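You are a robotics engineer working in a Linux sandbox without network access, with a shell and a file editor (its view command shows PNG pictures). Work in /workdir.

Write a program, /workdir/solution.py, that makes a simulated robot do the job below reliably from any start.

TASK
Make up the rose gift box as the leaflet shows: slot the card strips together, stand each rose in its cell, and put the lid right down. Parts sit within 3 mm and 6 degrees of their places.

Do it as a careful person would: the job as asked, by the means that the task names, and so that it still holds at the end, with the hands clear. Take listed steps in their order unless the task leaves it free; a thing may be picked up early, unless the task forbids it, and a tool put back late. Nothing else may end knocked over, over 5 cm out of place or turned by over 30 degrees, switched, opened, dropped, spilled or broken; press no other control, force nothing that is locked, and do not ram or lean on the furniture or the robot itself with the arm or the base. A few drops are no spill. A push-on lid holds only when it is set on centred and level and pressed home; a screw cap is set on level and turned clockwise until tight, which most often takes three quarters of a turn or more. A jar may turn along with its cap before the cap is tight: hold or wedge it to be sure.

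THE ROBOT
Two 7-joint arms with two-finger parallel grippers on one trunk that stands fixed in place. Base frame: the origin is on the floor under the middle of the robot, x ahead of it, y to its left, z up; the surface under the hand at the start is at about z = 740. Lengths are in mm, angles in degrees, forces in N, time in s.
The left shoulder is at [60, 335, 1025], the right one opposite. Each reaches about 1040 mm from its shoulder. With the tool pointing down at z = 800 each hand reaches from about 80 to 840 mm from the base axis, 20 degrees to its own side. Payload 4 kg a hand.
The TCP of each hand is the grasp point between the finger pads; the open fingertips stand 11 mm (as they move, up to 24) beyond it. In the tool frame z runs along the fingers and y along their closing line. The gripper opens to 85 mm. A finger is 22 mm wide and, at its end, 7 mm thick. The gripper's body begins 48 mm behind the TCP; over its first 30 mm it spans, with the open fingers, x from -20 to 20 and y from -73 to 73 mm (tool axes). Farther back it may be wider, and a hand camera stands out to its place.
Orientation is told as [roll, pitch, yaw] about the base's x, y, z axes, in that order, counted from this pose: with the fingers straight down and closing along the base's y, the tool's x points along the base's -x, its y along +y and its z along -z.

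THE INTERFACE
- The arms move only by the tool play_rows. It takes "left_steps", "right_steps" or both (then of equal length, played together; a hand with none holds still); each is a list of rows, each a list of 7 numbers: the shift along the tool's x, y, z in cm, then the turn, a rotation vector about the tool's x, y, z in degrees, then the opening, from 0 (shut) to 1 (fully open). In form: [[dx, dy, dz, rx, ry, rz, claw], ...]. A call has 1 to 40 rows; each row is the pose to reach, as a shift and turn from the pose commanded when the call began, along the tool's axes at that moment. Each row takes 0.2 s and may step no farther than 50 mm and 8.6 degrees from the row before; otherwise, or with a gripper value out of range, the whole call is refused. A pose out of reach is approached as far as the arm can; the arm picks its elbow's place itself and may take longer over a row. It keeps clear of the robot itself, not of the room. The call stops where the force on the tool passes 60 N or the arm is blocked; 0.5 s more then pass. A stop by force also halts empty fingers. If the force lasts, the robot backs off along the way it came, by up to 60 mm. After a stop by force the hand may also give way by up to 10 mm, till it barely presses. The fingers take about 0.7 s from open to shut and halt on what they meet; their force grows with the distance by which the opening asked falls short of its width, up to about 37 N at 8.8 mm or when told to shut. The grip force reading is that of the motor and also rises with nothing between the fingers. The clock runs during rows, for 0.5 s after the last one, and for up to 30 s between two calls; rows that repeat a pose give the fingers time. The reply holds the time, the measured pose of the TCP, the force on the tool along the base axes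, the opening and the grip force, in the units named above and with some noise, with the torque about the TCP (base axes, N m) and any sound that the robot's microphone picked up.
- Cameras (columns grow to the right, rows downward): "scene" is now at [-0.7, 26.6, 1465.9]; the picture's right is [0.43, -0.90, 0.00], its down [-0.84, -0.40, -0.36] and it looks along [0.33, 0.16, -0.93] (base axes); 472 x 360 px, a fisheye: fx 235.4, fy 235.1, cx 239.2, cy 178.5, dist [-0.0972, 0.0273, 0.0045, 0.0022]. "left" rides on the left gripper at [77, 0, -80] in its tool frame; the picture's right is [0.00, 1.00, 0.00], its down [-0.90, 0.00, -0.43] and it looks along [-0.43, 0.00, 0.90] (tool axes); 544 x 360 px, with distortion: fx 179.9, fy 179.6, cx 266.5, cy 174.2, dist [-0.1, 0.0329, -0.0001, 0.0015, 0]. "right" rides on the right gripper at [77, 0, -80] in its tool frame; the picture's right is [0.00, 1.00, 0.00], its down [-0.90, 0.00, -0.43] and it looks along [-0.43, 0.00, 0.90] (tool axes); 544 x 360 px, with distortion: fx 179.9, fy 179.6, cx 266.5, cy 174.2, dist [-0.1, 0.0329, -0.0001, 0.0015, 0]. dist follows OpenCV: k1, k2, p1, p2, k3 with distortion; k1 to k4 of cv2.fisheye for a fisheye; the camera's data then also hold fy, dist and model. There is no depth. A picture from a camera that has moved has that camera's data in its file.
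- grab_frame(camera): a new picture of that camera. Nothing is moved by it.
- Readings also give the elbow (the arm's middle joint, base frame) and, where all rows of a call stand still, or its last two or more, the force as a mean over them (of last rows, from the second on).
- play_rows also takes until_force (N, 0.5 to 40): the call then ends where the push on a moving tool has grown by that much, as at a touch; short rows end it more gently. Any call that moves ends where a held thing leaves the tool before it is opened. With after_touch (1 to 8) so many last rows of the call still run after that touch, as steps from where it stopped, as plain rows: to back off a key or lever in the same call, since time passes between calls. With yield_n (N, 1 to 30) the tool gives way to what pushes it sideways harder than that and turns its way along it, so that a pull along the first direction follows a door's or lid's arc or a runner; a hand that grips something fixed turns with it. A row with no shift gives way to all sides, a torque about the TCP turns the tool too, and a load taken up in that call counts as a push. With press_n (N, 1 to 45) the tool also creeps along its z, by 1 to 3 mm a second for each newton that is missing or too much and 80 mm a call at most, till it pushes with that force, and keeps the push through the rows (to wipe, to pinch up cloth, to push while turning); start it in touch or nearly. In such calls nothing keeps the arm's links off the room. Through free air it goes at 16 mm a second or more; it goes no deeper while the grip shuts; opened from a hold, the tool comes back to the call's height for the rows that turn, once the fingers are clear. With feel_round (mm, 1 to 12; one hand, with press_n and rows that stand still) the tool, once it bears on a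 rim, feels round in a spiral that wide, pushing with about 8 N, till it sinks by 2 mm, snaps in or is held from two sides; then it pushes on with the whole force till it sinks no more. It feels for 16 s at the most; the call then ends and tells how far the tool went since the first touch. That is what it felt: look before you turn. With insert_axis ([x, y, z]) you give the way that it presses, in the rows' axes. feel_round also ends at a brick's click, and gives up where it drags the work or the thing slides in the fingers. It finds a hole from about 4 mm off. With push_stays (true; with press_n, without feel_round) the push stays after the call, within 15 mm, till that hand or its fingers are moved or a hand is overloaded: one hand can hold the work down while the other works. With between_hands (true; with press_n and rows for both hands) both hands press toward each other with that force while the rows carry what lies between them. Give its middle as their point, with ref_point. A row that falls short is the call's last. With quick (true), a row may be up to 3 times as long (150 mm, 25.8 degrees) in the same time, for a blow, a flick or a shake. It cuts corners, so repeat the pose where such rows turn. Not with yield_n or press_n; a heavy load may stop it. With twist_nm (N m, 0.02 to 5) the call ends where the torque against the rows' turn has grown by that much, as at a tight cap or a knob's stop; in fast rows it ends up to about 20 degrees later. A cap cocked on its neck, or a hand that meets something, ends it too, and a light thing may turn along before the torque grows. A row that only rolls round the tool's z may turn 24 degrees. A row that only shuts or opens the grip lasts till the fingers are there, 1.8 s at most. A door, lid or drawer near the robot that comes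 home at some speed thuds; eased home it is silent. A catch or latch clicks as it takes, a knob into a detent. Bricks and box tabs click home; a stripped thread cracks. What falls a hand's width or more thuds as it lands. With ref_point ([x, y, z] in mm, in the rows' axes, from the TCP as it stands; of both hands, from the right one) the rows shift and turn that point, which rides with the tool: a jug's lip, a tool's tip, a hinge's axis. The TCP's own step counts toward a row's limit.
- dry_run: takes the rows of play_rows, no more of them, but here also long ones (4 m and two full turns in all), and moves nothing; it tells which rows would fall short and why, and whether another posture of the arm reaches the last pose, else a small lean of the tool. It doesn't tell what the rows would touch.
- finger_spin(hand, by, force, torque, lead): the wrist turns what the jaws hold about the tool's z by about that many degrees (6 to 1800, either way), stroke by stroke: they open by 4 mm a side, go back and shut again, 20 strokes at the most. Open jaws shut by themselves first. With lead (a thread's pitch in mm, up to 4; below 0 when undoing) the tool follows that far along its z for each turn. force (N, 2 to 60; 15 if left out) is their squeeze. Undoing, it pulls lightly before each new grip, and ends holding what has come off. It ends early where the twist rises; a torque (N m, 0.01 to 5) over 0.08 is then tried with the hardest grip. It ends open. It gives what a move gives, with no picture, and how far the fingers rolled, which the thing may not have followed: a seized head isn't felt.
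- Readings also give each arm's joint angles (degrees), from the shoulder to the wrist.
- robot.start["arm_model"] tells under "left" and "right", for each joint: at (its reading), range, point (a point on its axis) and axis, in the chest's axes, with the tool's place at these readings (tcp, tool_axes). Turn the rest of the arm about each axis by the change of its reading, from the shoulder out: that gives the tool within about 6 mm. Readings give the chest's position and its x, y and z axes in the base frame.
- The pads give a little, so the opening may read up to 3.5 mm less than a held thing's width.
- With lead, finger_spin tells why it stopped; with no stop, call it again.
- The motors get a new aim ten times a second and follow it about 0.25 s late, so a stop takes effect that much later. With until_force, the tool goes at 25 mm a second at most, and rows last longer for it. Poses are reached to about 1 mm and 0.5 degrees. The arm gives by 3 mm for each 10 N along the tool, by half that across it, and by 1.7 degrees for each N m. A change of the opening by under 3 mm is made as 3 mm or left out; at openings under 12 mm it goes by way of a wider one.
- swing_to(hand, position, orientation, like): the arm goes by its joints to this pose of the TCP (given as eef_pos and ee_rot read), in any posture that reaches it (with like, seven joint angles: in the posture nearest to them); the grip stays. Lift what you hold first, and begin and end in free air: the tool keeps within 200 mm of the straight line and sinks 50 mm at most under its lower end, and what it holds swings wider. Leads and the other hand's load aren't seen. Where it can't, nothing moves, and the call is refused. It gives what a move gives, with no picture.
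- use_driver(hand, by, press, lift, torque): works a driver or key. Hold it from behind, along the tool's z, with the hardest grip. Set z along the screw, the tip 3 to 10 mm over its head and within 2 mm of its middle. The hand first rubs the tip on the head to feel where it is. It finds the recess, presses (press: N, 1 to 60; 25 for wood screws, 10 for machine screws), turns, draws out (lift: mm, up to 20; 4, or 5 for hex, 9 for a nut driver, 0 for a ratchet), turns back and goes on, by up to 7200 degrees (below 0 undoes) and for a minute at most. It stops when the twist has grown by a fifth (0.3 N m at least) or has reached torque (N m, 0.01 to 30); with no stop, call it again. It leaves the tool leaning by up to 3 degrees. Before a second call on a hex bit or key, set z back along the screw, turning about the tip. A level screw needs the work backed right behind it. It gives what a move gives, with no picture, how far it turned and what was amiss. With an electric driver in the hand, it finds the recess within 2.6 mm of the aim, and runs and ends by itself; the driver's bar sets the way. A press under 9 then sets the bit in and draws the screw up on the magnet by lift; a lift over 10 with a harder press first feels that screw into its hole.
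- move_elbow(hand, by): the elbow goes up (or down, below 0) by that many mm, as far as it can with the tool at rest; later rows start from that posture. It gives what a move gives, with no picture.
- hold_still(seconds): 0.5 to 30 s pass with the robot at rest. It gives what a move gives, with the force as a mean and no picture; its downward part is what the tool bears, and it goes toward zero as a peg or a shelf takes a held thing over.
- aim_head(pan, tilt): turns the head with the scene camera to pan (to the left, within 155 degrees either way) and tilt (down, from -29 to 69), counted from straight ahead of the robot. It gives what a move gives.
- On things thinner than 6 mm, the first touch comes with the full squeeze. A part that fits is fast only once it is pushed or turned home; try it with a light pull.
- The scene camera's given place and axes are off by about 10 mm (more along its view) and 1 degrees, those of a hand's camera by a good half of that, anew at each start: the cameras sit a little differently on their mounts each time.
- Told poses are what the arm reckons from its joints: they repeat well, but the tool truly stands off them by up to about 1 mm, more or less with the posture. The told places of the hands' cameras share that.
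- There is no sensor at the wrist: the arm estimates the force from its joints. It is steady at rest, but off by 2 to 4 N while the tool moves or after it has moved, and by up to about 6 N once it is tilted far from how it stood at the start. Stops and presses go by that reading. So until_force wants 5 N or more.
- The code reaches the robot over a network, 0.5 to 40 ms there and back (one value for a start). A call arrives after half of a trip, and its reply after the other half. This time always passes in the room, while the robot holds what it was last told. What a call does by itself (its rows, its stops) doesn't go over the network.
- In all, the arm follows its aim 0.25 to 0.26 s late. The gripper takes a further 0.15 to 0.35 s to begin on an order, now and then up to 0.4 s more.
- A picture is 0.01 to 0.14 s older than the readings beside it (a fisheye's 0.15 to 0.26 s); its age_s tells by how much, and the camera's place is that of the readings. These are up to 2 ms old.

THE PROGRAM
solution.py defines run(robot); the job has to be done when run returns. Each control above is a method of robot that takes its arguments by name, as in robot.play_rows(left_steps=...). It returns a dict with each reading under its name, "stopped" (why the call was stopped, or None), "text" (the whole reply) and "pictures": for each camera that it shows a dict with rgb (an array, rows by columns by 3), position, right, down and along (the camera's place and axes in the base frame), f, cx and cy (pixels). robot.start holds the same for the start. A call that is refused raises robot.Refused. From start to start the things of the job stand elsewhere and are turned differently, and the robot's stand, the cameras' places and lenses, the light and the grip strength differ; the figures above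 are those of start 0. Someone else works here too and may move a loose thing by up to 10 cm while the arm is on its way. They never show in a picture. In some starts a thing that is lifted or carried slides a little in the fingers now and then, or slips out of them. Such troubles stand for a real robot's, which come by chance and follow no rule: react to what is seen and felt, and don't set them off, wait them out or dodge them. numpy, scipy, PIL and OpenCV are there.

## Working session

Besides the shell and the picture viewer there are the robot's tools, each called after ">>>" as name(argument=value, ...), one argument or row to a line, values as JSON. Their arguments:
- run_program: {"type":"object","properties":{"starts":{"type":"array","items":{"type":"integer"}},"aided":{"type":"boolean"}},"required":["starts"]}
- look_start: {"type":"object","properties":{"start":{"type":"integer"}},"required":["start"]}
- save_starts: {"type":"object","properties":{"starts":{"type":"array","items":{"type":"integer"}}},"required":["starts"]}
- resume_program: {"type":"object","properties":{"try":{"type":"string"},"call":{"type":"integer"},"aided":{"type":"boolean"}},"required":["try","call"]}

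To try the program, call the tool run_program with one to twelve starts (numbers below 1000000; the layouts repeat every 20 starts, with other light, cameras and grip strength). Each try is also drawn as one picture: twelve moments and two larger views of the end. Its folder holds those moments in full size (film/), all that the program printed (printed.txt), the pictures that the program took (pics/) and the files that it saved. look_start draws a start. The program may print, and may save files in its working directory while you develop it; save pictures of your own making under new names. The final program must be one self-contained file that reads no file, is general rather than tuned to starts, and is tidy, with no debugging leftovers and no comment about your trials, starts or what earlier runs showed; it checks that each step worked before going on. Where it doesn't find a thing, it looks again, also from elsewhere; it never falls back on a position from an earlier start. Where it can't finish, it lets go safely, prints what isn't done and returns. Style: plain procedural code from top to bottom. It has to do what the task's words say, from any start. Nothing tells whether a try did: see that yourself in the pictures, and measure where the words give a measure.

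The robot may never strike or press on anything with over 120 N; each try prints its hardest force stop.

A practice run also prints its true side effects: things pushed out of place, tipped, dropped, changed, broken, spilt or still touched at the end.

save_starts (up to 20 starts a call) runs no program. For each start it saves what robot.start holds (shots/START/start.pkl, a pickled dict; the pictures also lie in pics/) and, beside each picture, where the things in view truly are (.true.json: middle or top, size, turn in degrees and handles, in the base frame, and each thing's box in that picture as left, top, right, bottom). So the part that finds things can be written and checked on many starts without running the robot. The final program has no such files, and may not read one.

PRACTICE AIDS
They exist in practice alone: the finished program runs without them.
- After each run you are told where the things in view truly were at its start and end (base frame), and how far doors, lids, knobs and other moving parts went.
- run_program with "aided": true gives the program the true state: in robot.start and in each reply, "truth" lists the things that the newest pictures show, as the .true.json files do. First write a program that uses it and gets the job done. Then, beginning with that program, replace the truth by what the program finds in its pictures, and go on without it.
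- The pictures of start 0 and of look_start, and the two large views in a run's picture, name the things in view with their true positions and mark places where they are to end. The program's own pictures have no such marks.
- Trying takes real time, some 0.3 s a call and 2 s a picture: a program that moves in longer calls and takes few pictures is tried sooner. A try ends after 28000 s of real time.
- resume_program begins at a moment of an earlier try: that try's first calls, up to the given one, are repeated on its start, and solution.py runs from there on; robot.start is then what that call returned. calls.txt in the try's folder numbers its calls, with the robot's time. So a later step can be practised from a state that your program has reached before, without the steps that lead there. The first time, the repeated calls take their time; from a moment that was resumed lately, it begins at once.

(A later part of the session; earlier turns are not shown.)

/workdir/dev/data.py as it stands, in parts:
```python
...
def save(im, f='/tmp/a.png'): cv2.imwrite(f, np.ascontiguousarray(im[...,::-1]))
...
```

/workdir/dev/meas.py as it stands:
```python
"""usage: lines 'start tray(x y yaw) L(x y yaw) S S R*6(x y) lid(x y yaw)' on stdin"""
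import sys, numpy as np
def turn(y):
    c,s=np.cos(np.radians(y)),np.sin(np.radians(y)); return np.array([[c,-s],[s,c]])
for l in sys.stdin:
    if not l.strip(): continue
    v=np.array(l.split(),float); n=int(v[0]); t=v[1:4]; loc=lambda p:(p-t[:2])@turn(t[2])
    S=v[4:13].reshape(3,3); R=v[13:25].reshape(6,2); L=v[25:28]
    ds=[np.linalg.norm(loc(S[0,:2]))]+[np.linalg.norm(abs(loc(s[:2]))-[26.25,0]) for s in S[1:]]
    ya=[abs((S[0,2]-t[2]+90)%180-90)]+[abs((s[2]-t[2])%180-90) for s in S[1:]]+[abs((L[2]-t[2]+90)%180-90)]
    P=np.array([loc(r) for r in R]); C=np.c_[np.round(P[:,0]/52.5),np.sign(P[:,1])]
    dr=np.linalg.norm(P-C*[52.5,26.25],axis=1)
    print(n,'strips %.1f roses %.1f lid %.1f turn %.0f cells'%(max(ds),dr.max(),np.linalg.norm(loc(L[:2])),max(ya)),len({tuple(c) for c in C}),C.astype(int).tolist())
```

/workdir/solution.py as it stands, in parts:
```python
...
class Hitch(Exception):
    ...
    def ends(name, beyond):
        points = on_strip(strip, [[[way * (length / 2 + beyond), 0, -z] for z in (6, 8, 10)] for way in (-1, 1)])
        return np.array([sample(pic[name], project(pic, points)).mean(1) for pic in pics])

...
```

>>> run_program(
  starts=[5000,5101,5202,5303,5404,5505,5606,5707,5808,5909],
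)

```text
start 5000: the program ran to its end; ended at 703 s after 451 calls; force stops 0; side effects: none; picture: runs/031_start5000/film.png
truly, at the start (base frame, mm): gift tray middle [587.0, 78.0, 755.0], turned 54.0 degrees; long card strip middle [529.0, 382.0, 757.0], turned -98.0 degrees; short card strip middle [489.0, 388.0, 757.0], turned -98.0 degrees; short card strip middle [450.0, 393.0, 757.0], turned -98.0 degrees; rolled rose middle [684.0, -165.0, 774.0], turned -16.0 degrees; rolled rose middle [508.0, -145.0, 774.0], turned -88.0 degrees; rolled rose middle [602.0, -189.0, 774.0], turned -179.0 degrees; rolled rose middle [499.0, -309.0, 774.0], turned 21.0 degrees; rolled rose middle [601.0, -278.0, 774.0], turned -122.0 degrees; rolled rose middle [530.0, -210.0, 774.0], turned -90.0 degrees; clear lid middle [688.0, 295.0, 786.0], turned 105.0 degrees; card strip board middle [559.0, 378.0, 747.0], turned -98.0 degrees; gift rose board middle [580.0, -210.0, 747.0], turned -90.0 degrees
truly, at the end (base frame, mm): gift tray middle [588.0, 78.0, 755.0], turned 55.0 degrees; long card strip middle [588.0, 77.0, 757.0], turned -125.0 degrees; short card strip middle [573.0, 56.0, 757.0], turned -36.0 degrees; short card strip middle [604.0, 98.0, 757.0], turned -36.0 degrees; rolled rose middle [537.0, 50.0, 764.0], turned 17.0 degrees; rolled rose middle [610.0, 63.0, 764.0], turned -60.0 degrees; rolled rose middle [579.0, 20.0, 764.0], turned -146.0 degrees; rolled rose middle [597.0, 136.0, 764.0], turned -103.0 degrees; rolled rose middle [567.0, 93.0, 764.0], turned -80.0 degrees; rolled rose middle [639.0, 105.0, 764.0], turned -69.0 degrees; clear lid middle [589.0, 77.0, 779.0], turned 55.0 degrees; card strip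 board middle [558.0, 378.0, 747.0], turned -98.0 degrees; satin petal box middle [460.0, -605.0, 755.0], turned -91.0 degrees; gift rose board middle [580.0, -210.0, 747.0], turned -90.0 degrees; hair clip box middle [560.0, -605.0, 756.0], turned -90.0 degrees; shipping label middle [665.0, -650.0, 815.0], turned -90.0 degrees
The gift box is made up.

start 5101: the program ran to its end; ended at 784 s after 506 calls; force stops 0; side effects: none; picture: runs/031_start5101/film.png
truly, at the start (base frame, mm): gift tray middle [648.0, 108.0, 755.0], turned 61.0 degrees; long card strip middle [566.0, 391.0, 757.0], turned -94.0 degrees; short card strip middle [527.0, 394.0, 757.0], turned -94.0 degrees; short card strip middle [487.0, 396.0, 757.0], turned -94.0 degrees; rolled rose middle [830.0, -67.0, 763.0], turned -62.0 degrees; rolled rose middle [586.0, -77.0, 774.0], turned 54.0 degrees; rolled rose middle [666.0, -180.0, 774.0], turned -88.0 degrees; rolled rose middle [553.0, -297.0, 774.0], turned 21.0 degrees; rolled rose middle [664.0, -363.0, 760.0], turned 110.0 degrees; rolled rose middle [581.0, -206.0, 774.0], turned -53.0 degrees; clear lid middle [710.0, 358.0, 789.0], turned 16.0 degrees; card strip board middle [596.0, 389.0, 747.0], turned -94.0 degrees; gift rose board middle [616.0, -182.0, 747.0], turned -88.0 degrees
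truly, at the end (base frame, mm): gift tray middle [649.0, 108.0, 755.0], turned 61.0 degrees; long card strip middle [649.0, 108.0, 757.0], turned -119.0 degrees; short card strip middle [636.0, 86.0, 757.0], turned -29.0 degrees; short card strip middle [662.0, 131.0, 757.0], turned -29.0 degrees; rolled rose middle [697.0, 141.0, 764.0], turned -4.0 degrees; rolled rose middle [671.0, 96.0, 764.0], turned 68.0 degrees; rolled rose middle [647.0, 49.0, 764.0], turned -47.0 degrees; rolled rose middle [652.0, 166.0, 764.0], turned 59.0 degrees; rolled rose middle [627.0, 121.0, 764.0], turned 153.0 degrees; rolled rose middle [601.0, 75.0, 764.0], turned -10.0 degrees; clear lid middle [650.0, 108.0, 779.0], turned -119.0 degrees; card strip board middle [596.0, 389.0, 747.0], turned -94.0 degrees; satin petal box middle [510.0, -605.0, 755.0], turned -91.0 degrees; gift rose board middle [616.0, -182.0, 747.0], turned -88.0 degrees; hair clip box middle [610.0, -605.0, 756.0], turned -90.0 degrees
The gift box is made up.

start 5202: the program ran to its end; ended at 785 s after 516 calls; force stops 0; side effects: none; picture: runs/031_start5202/film.png
truly, at the start (base frame, mm): gift tray middle [570.0, 1.0, 755.0], turned -176.0 degrees; long card strip middle [478.0, 252.0, 757.0], turned -90.0 degrees; short card strip middle [438.0, 252.0, 757.0], turned -90.0 degrees; short card strip middle [398.0, 252.0, 757.0], turned -90.0 degrees; rolled rose middle [632.0, -140.0, 760.0], turned 99.0 degrees; rolled rose middle [530.0, -245.0, 774.0], turned -7.0 degrees; rolled rose middle [551.0, -339.0, 774.0], turned -13.0 degrees; rolled rose middle [442.0, -477.0, 760.0], turned -58.0 degrees; rolled rose middle [646.0, -449.0, 760.0], turned 55.0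 degrees; rolled rose middle [477.0, -301.0, 774.0], turned -103.0 degrees; clear lid middle [654.0, 191.0, 785.0], turned 97.0 degrees; gift rose board middle [525.0, -312.0, 747.0], turned -103.0 degrees; card strip board middle [508.0, 252.0, 747.0], turned -90.0 degrees; gift box leaflet middle [862.0, -2.0, 873.0], turned -82.0 degrees
truly, at the end (base frame, mm): gift tray middle [570.0, 1.0, 755.0], turned -176.0 degrees; long card strip middle [571.0, 1.0, 757.0], turned -176.0 degrees; short card strip middle [544.0, -1.0, 757.0], turned -86.0 degrees; short card strip middle [596.0, 3.0, 757.0], turned -85.0 degrees; rolled rose middle [625.0, -22.0, 764.0], turned -172.0 degrees; rolled rose middle [568.0, 26.0, 764.0], turned -18.0 degrees; rolled rose middle [621.0, 31.0, 764.0], turned -15.0 degrees; rolled rose middle [520.0, -30.0, 764.0], turned -40.0 degrees; rolled rose middle [572.0, -25.0, 764.0], turned 94.0 degrees; rolled rose middle [515.0, 22.0, 764.0], turned -108.0 degrees; clear lid middle [571.0, 0.0, 779.0], turned 4.0 degrees; gift rose board middle [525.0, -312.0, 747.0], turned -103.0 degrees; card strip board middle [508.0, 252.0, 747.0], turned -90.0 degrees; satin petal box middle [410.0, -705.0, 755.0], turned -91.0 degrees; hair clip box middle [510.0, -705.0, 756.0], turned -90.0 degrees
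The gift box is made up.

start 5303: the program ran to its end; ended at 836 s after 523 calls; force stops 0; side effects: none; picture: runs/031_start5303/film.png
truly, at the start (base frame, mm): gift tray middle [611.0, 81.0, 755.0], turned 120.0 degrees; long card strip middle [490.0, 382.0, 757.0], turned -69.0 degrees; short card strip middle [452.0, 368.0, 757.0], turned -69.0 degrees; short card strip middle [415.0, 354.0, 757.0], turned -69.0 degrees; rolled rose middle [703.0, -161.0, 760.0], turned 128.0 degrees; rolled rose middle [523.0, -140.0, 774.0], turned 128.0 degrees; rolled rose middle [560.0, -223.0, 774.0], turned 5.0 degrees; rolled rose middle [499.0, -427.0, 760.0], turned 105.0 degrees; rolled rose middle [685.0, -288.0, 761.0], turned 159.0 degrees; rolled rose middle [493.0, -230.0, 774.0], turned -97.0 degrees; clear lid middle [645.0, 300.0, 784.0], turned 21.0 degrees; gift rose board middle [543.0, -236.0, 747.0], turned -97.0 degrees; card strip board middle [518.0, 393.0, 747.0], turned -69.0 degrees; gift box leaflet middle [877.0, 9.0, 873.0], turned -85.0 degrees
truly, at the end (base frame, mm): gift tray middle [612.0, 81.0, 755.0], turned 120.0 degrees; long card strip middle [612.0, 81.0, 757.0], turned -60.0 degrees; short card strip middle [625.0, 58.0, 757.0], turned -150.0 degrees; short card strip middle [599.0, 103.0, 757.0], turned -150.0 degrees; rolled rose middle [614.0, 22.0, 764.0], turned -45.0 degrees; rolled rose middle [634.0, 93.0, 764.0], turned -150.0 degrees; rolled rose middle [660.0, 48.0, 764.0], turned 96.0 degrees; rolled rose middle [563.0, 114.0, 764.0], turned -75.0 degrees; rolled rose middle [589.0, 68.0, 764.0], turned -91.0 degrees; rolled rose middle [608.0, 139.0, 764.0], turned 19.0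 degrees; clear lid middle [612.0, 81.0, 779.0], turned -60.0 degrees; card strip board middle [517.0, 393.0, 747.0], turned -69.0 degrees; gift rose board middle [543.0, -236.0, 747.0], turned -97.0 degrees; satin petal box middle [410.0, -605.0, 755.0], turned -91.0 degrees; hair clip box middle [510.0, -605.0, 756.0], turned -90.0 degrees; shipping label middle [615.0, -650.0, 815.0], turned -90.0 degrees
The gift box is made up.

start 5404: the program ran to its end; ended at 1000 s after 611 calls; force stops 0; side effects: none; picture: runs/031_start5404/film.png
truly, at the start (base frame, mm): gift tray middle [663.0, 151.0, 755.0], turned -58.0 degrees; long card strip middle [545.0, 446.0, 757.0], turned -109.0 degrees; short card strip middle [507.0, 459.0, 757.0], turned -109.0 degrees; short card strip middle [469.0, 472.0, 757.0], turned -109.0 degrees; rolled rose middle [740.0, -76.0, 760.0], turned 70.0 degrees; rolled rose middle [602.0, 4.0, 760.0], turned 175.0 degrees; rolled rose middle [620.0, -130.0, 774.0], turned -92.0 degrees; rolled rose middle [565.0, -317.0, 760.0], turned -48.0 degrees; rolled rose middle [769.0, -176.0, 760.0], turned 61.0 degrees; rolled rose middle [521.0, -127.0, 774.0], turned -92.0 degrees; clear lid middle [714.0, 432.0, 785.0], turned -96.0 degrees; gift rose board middle [570.0, -128.0, 747.0], turned -92.0 degrees; card strip board middle [574.0, 436.0, 747.0], turned -109.0 degrees
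truly, at the end (base frame, mm): gift tray middle [664.0, 151.0, 755.0], turned -58.0 degrees; long card strip middle [664.0, 150.0, 757.0], turned -58.0 degrees; short card strip middle [678.0, 128.0, 757.0], turned -148.0 degrees; short card strip middle [650.0, 172.0, 757.0], turned -148.0 degrees; rolled rose middle [670.0, 92.0, 764.0], turned -152.0 degrees; rolled rose middle [685.0, 165.0, 764.0], turned -111.0 degrees; rolled rose middle [714.0, 120.0, 764.0], turned -13.0 degrees; rolled rose middle [614.0, 182.0, 764.0], turned 83.0 degrees; rolled rose middle [642.0, 136.0, 764.0], turned -80.0 degrees; rolled rose middle [657.0, 208.0, 764.0], turned -10.0 degrees; clear lid middle [664.0, 151.0, 779.0], turned -58.0 degrees; satin petal box middle [460.0, -555.0, 755.0], turned -91.0 degrees; card strip board middle [573.0, 436.0, 747.0], turned -109.0 degrees; hair clip box middle [560.0, -555.0, 756.0], turned -90.0 degrees; shipping label middle [665.0, -600.0, 815.0], turned -90.0 degrees; gift rose board middle [570.0, -128.0, 747.0], turned -92.0 degrees
The gift box is made up.

start 5505: the program ran to its end; ended at 801 s after 521 calls; force stops 0; side effects: none; picture: runs/031_start5505/film.png
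truly, at the start (base frame, mm): gift tray middle [485.0, -56.0, 755.0], turned -179.0 degrees; long card strip middle [375.0, 234.0, 757.0], turned -82.0 degrees; short card strip middle [335.0, 228.0, 757.0], turned -82.0 degrees; short card strip middle [295.0, 222.0, 757.0], turned -82.0 degrees; rolled rose middle [463.0, -134.0, 761.0], turned 158.0 degrees; rolled rose middle [347.0, -147.0, 760.0], turned -69.0 degrees; rolled rose middle [483.0, -355.0, 774.0], turned 110.0 degrees; rolled rose middle [374.0, -412.0, 774.0], turned 52.0 degrees; rolled rose middle [560.0, -448.0, 760.0], turned -172.0 degrees; rolled rose middle [390.0, -333.0, 774.0], turned -83.0 degrees; clear lid middle [534.0, 208.0, 789.0], turned 160.0 degrees; gift rose board middle [440.0, -327.0, 747.0], turned -83.0 degrees; card strip board middle [404.0, 238.0, 747.0], turned -82.0 degrees; gift box leaflet middle [758.0, -41.0, 873.0], turned -91.0 degrees; hair clip box middle [410.0, -705.0, 756.0], turned -90.0 degrees; shipping label middle [515.0, -750.0, 815.0], turned -90.0 degrees
truly, at the end (base frame, mm): gift tray middle [484.0, -56.0, 755.0], turned -179.0 degrees; long card strip middle [483.0, -56.0, 757.0], turned -179.0 degrees; short card strip middle [509.0, -56.0, 757.0], turned -89.0 degrees; short card strip middle [457.0, -56.0, 757.0], turned -89.0 degrees; rolled rose middle [537.0, -81.0, 764.0], turned 161.0 degrees; rolled rose middle [484.0, -82.0, 764.0], turned 22.0 degrees; rolled rose middle [431.0, -84.0, 764.0], turned 110.0 degrees; rolled rose middle [536.0, -29.0, 764.0], turned 63.0 degrees; rolled rose middle [483.0, -30.0, 764.0], turned -66.0 degrees; rolled rose middle [431.0, -31.0, 764.0], turned -88.0 degrees; clear lid middle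 [485.0, -57.0, 779.0], turned 1.0 degrees; gift rose board middle [440.0, -327.0, 747.0], turned -83.0 degrees; card strip board middle [403.0, 238.0, 747.0], turned -82.0 degrees; hair clip box middle [410.0, -705.0, 756.0], turned -90.0 degrees; satin petal box middle [310.0, -705.0, 755.0], turned -91.0 degrees; shipping label middle [515.0, -750.0, 815.0], turned -90.0 degrees
The gift box is made up.

start 5606: the program ran to its end; ended at 705 s after 458 calls; force stops 0; side effects: none; picture: runs/031_start5606/film.png
truly, at the start (base frame, mm): gift tray middle [472.0, 60.0, 755.0], turned -116.0 degrees; long card strip middle [391.0, 334.0, 757.0], turned -80.0 degrees; short card strip middle [352.0, 328.0, 757.0], turned -80.0 degrees; short card strip middle [312.0, 321.0, 757.0], turned -80.0 degrees; rolled rose middle [528.0, -153.0, 774.0], turned -127.0 degrees; rolled rose middle [379.0, -171.0, 774.0], turned 39.0 degrees; rolled rose middle [469.0, -286.0, 774.0], turned 76.0 degrees; rolled rose middle [340.0, -432.0, 760.0], turned -45.0 degrees; rolled rose middle [523.0, -423.0, 760.0], turned -143.0 degrees; rolled rose middle [378.0, -239.0, 774.0], turned -107.0 degrees; clear lid middle [521.0, 376.0, 789.0], turned 67.0 degrees; gift rose board middle [405.0, -250.0, 747.0], turned -89.0 degrees; card strip board middle [421.0, 339.0, 747.0], turned -80.0 degrees; gift box leaflet middle [757.0, 9.0, 873.0], turned -86.0 degrees
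truly, at the end (base frame, mm): gift tray middle [473.0, 59.0, 755.0], turned -116.0 degrees; long card strip middle [474.0, 59.0, 757.0], turned -116.0 degrees; short card strip middle [485.0, 83.0, 757.0], turned -26.0 degrees; short card strip middle [462.0, 36.0, 757.0], turned -27.0 degrees; rolled rose middle [520.0, 95.0, 764.0], turned -91.0 degrees; rolled rose middle [497.0, 47.0, 764.0], turned 69.0 degrees; rolled rose middle [473.0, 117.0, 764.0], turned 130.0 degrees; rolled rose middle [474.0, 1.0, 764.0], turned -3.0 degrees; rolled rose middle [450.0, 71.0, 764.0], turned -73.0 degrees; rolled rose middle [428.0, 23.0, 764.0], turned -66.0 degrees; clear lid middle [474.0, 58.0, 779.0], turned 64.0 degrees; card strip board middle [420.0, 339.0, 747.0], turned -80.0 degrees; gift rose board middle [405.0, -250.0, 747.0], turned -89.0 degrees; hair clip box middle [410.0, -655.0, 756.0], turned -90.0 degrees; satin petal box middle [310.0, -655.0, 755.0], turned -91.0 degrees; shipping label middle [515.0, -700.0, 815.0], turned -90.0 degrees
The gift box is made up.

start 5707: the program ran to its end; ended at 851 s after 527 calls; force stops 0; side effects: none; picture: runs/031_start5707/film.png
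truly, at the start (base frame, mm): gift tray middle [607.0, 109.0, 755.0], turned 101.0 degrees; long card strip middle [522.0, 369.0, 757.0], turned -88.0 degrees; short card strip middle [482.0, 367.0, 757.0], turned -88.0 degrees; short card strip middle [442.0, 366.0, 757.0], turned -88.0 degrees; rolled rose middle [593.0, -77.0, 761.0], turned -70.0 degrees; rolled rose middle [489.0, -148.0, 774.0], turned 150.0 degrees; rolled rose middle [619.0, -254.0, 774.0], turned -61.0 degrees; rolled rose middle [487.0, -358.0, 760.0], turned -78.0 degrees; rolled rose middle [687.0, -313.0, 774.0], turned 72.0 degrees; rolled rose middle [568.0, -186.0, 774.0], turned 176.0 degrees; clear lid middle [697.0, 331.0, 786.0], turned -65.0 degrees; gift rose board middle [580.0, -210.0, 747.0], turned -90.0 degrees; card strip board middle [552.0, 370.0, 747.0], turned -88.0 degrees
truly, at the end (base frame, mm): gift tray middle [609.0, 109.0, 755.0], turned 101.0 degrees; long card strip middle [609.0, 109.0, 757.0], turned -79.0 degrees; short card strip middle [604.0, 134.0, 757.0], turned 11.0 degrees; short card strip middle [614.0, 83.0, 757.0], turned 11.0 degrees; rolled rose middle [626.0, 165.0, 764.0], turned -72.0 degrees; rolled rose middle [582.0, 103.0, 764.0], turned -140.0 degrees; rolled rose middle [572.0, 156.0, 764.0], turned 27.0 degrees; rolled rose middle [645.0, 61.0, 764.0], turned 21.0 degrees; rolled rose middle [635.0, 115.0, 764.0], turned 39.0 degrees; rolled rose middle [593.0, 51.0, 764.0], turned -103.0 degrees; clear lid middle [610.0, 109.0, 779.0], turned -79.0 degrees; card strip board middle [553.0, 370.0, 747.0], turned -88.0 degrees; satin petal box middle [460.0, -605.0, 755.0], turned -91.0 degrees; gift rose board middle [580.0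, -210.0, 747.0], turned -90.0 degrees; hair clip box middle [560.0, -605.0, 756.0], turned -90.0 degrees; shipping label middle [665.0, -650.0, 815.0], turned -90.0 degrees
Trouble with rose 2 (yellow): the fingers didn't get hold of it
The gift box is made up.

start 5808: the program ran to its end; ended at 641 s after 432 calls; force stops 0; side effects: none; picture: runs/031_start5808/film.png
truly, at the start (base frame, mm): gift tray middle [555.0, 12.0, 755.0], turned -168.0 degrees; long card strip middle [438.0, 293.0, 757.0], turned -105.0 degrees; short card strip middle [399.0, 303.0, 757.0], turned -105.0 degrees; short card strip middle [361.0, 314.0, 757.0], turned -105.0 degrees; rolled rose middle [633.0, -222.0, 761.0], turned 82.0 degrees; rolled rose middle [437.0, -165.0, 774.0], turned -93.0 degrees; rolled rose middle [531.0, -224.0, 774.0], turned -106.0 degrees; rolled rose middle [398.0, -427.0, 760.0], turned -177.0 degrees; rolled rose middle [565.0, -317.0, 774.0], turned -156.0 degrees; rolled rose middle [433.0, -241.0, 774.0], turned -93.0 degrees; clear lid middle [604.0, 309.0, 788.0], turned 10.0 degrees; card strip board middle [467.0, 285.0, 747.0], turned -105.0 degrees; gift rose board middle [483.0, -244.0, 747.0], turned -93.0 degrees
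truly, at the end (base frame, mm): gift tray middle [555.0, 11.0, 755.0], turned -169.0 degrees; long card strip middle [555.0, 11.0, 757.0], turned -169.0 degrees; short card strip middle [581.0, 16.0, 757.0], turned -79.0 degrees; short card strip middle [529.0, 5.0, 757.0], turned -79.0 degrees; rolled rose middle [612.0, -4.0, 764.0], turned 136.0 degrees; rolled rose middle [560.0, -15.0, 764.0], turned -111.0 degrees; rolled rose middle [509.0, -25.0, 764.0], turned -113.0 degrees; rolled rose middle [602.0, 47.0, 764.0], turned -155.0 degrees; rolled rose middle [550.0, 37.0, 764.0], turned -151.0 degrees; rolled rose middle [499.0, 27.0, 764.0], turned -101.0 degrees; clear lid middle [555.0, 10.0, 779.0], turned -169.0 degrees; card strip board middle [466.0, 285.0, 747.0], turned -105.0 degrees; gift rose board middle [483.0, -244.0, 747.0], turned -93.0 degrees; satin petal box middle [360.0, -655.0, 755.0], turned -91.0 degrees; hair clip box middle [460.0, -655.0, 756.0], turned -90.0 degrees; shipping label middle [565.0, -700.0, 815.0], turned -90.0 degrees
The gift box is made up.

start 5909: the program ran to its end; ended at 659 s after 417 calls; force stops 0; side effects: none; picture: runs/031_start5909/film.png
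truly, at the start (base frame, mm): gift tray middle [635.0, -11.0, 755.0], turned -81.0 degrees; long card strip middle [587.0, 281.0, 757.0], turned -85.0 degrees; short card strip middle [548.0, 277.0, 757.0], turned -85.0 degrees; short card strip middle [508.0, 273.0, 757.0], turned -85.0 degrees; rolled rose middle [641.0, -227.0, 774.0], turned -2.0 degrees; rolled rose middle [543.0, -186.0, 760.0], turned -72.0 degrees; rolled rose middle [675.0, -309.0, 774.0], turned -85.0 degrees; rolled rose middle [589.0, -412.0, 774.0], turned 13.0 degrees; rolled rose middle [682.0, -385.0, 774.0], turned -85.0 degrees; rolled rose middle [576.0, -318.0, 774.0], turned -85.0 degrees; clear lid middle [688.0, 358.0, 789.0], turned 123.0 degrees; card strip board middle [617.0, 283.0, 747.0], turned -85.0 degrees; gift rose board middle [626.0, -313.0, 747.0], turned -85.0 degrees
truly, at the end (base frame, mm): gift tray middle [635.0, -11.0, 755.0], turned -81.0 degrees; long card strip middle [635.0, -11.0, 757.0], turned -81.0 degrees; short card strip middle [639.0, -37.0, 757.0], turned -171.0 degrees; short card strip middle [631.0, 15.0, 757.0], turned -171.0 degrees; rolled rose middle [617.0, -67.0, 764.0], turned 80.0 degrees; rolled rose middle [610.0, -15.0, 764.0], turned 8.0 degrees; rolled rose middle [600.0, 36.0, 764.0], turned -3.0 degrees; rolled rose middle [670.0, -59.0, 764.0], turned 116.0 degrees; rolled rose middle [661.0, -8.0, 764.0], turned 11.0 degrees; rolled rose middle [653.0, 45.0, 764.0], turned 8.0 degrees; clear lid middle [636.0, -11.0, 779.0], turned 99.0 degrees; gift rose board middle [626.0, -313.0, 747.0], turned -85.0 degrees; card strip board middle [617.0, 283.0, 747.0], turned -85.0 degrees; satin petal box middle [510.0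, -705.0, 755.0], turned -91.0 degrees
The gift box is made up.
```

```bash
cd /workdir && python3 dev/meas.py <<'E' | cut -c1-53
5000 588 78 55 588 77 -125 573 56 -36 604 98 -36 537 50 610 63 579 20 597 136 567 93 639 105 589 77 55
5101 649 108 61 649 108 -119 636 86 -29 662 131 -29 697 141 671 96 647 49 652 166 627 121 601 75 650 108 -119
5202 570 1 -176 571 1 -176 544 -1 -86 596 3 -85 625 -22 568 26 621 31 520 -30 572 -25 515 22 571 0 4
5303 612 81 120 612 81 -60 625 58 -150 599 103 -150 614 22 634 93 660 48 563 114 589 68 608 139 612 81 -60
5404 664 151 -58 664 150 -58 678 128 -148 650 172 -148 670 92 685 165 714 120 614 182 642 136 657 208 664 151 -58
5505 484 -56 -179 483 -56 -179 509 -56 -89 457 -56 -89 537 -81 484 -82 431 -84 536 -29 483 -30 431 -31 485 -57 1
5606 473 59 -116 474 59 -116 485 83 -26 462 36 -27 520 95 497 47 473 117 474 1 450 71 428 23 474 58 64
5707 609 109 101 609 109 -79 604 134 11 614 83 11 626 165 582 103 572 156 645 61 635 115 593 51 610 109 -79
5808 555 11 -169 555 11 -169 581 16 -79 529 5 -79 612 -4 560 -15 509 -25 602 47 550 37 499 27 555 10 -169
5909 635 -11 -81 635 -11 -81 639 -37 -171 631 15 -171 617 -67 610 -15 600 36 670 -59 661 -8 653 45 636 -11 99
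E
python3 - <<'E'
import glob
from PIL import Image
import numpy as np
T=[]
for d in sorted(glob.glob('/workdir/runs/031_start*')):
    f=sorted(glob.glob(d+'/pics/*.png'),key=lambda s:int(s.split('/')[-1].split('_')[0]))[-1]
    T.append(np.array(Image.open(f).convert('RGB'))[70:250,180:360])
Image.fromarray(np.vstack([np.hstack(T[:5]),np.hstack(T[5:])])).resize((1200,480)).save('/tmp/ends.png')
E
md5sum solution.py; cat runs/02[89]_start*/printed.txt | grep -c "slipped\|left the tool"; grep -l "slipped\|left the tool" runs/02[89]_start*/printed.txt | wc -l
```

```text
5000 strips 1.8 roses 1.1 lid 1.4 turn 1 cells 6 [[-1
5101 strips 1.0 roses 1.2 lid 1.0 turn 0 cells 6 [[1,
5202 strips 1.0 roses 1.7 lid 1.4 turn 1 cells 6 [[-1
5303 strips 0.7 roses 1.6 lid 0.0 turn 0 cells 6 [[-1
5404 strips 1.3 roses 2.0 lid 0.0 turn 0 cells 6 [[1,
5505 strips 1.3 roses 1.3 lid 1.4 turn 0 cells 6 [[-1
5606 strips 1.0 roses 1.6 lid 1.4 turn 1 cells 6 [[-1
5707 strips 0.8 roses 1.6 lid 1.0 turn 0 cells 6 [[1,
5808 strips 1.0 roses 0.9 lid 1.0 turn 0 cells 6 [[-1
5909 strips 0.1 roses 1.1 lid 1.0 turn 0 cells 6 [[1,
500af8a3ee0e1726a16c2113751f0569  solution.py
28
9
```

View /tmp/ends.png

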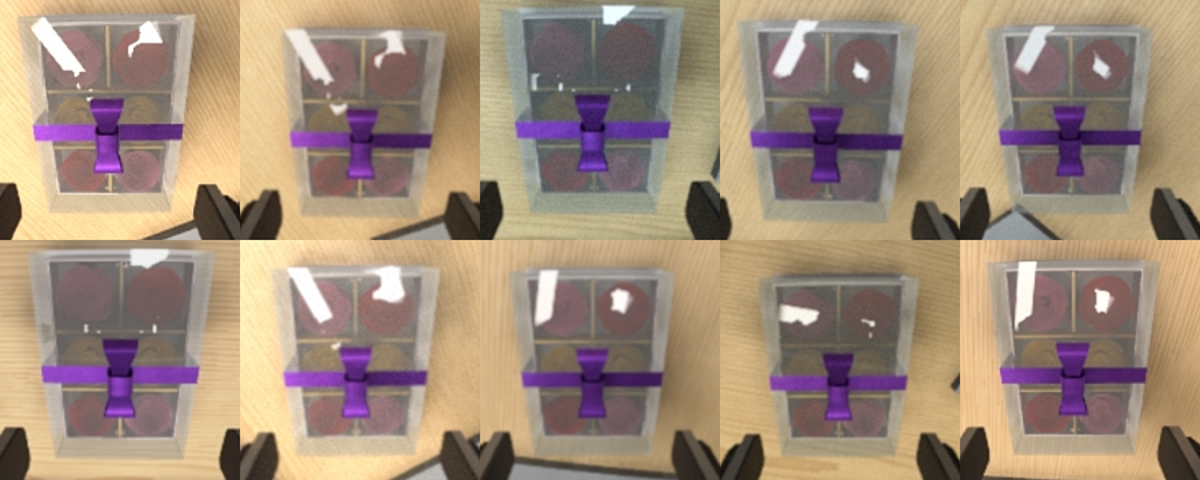

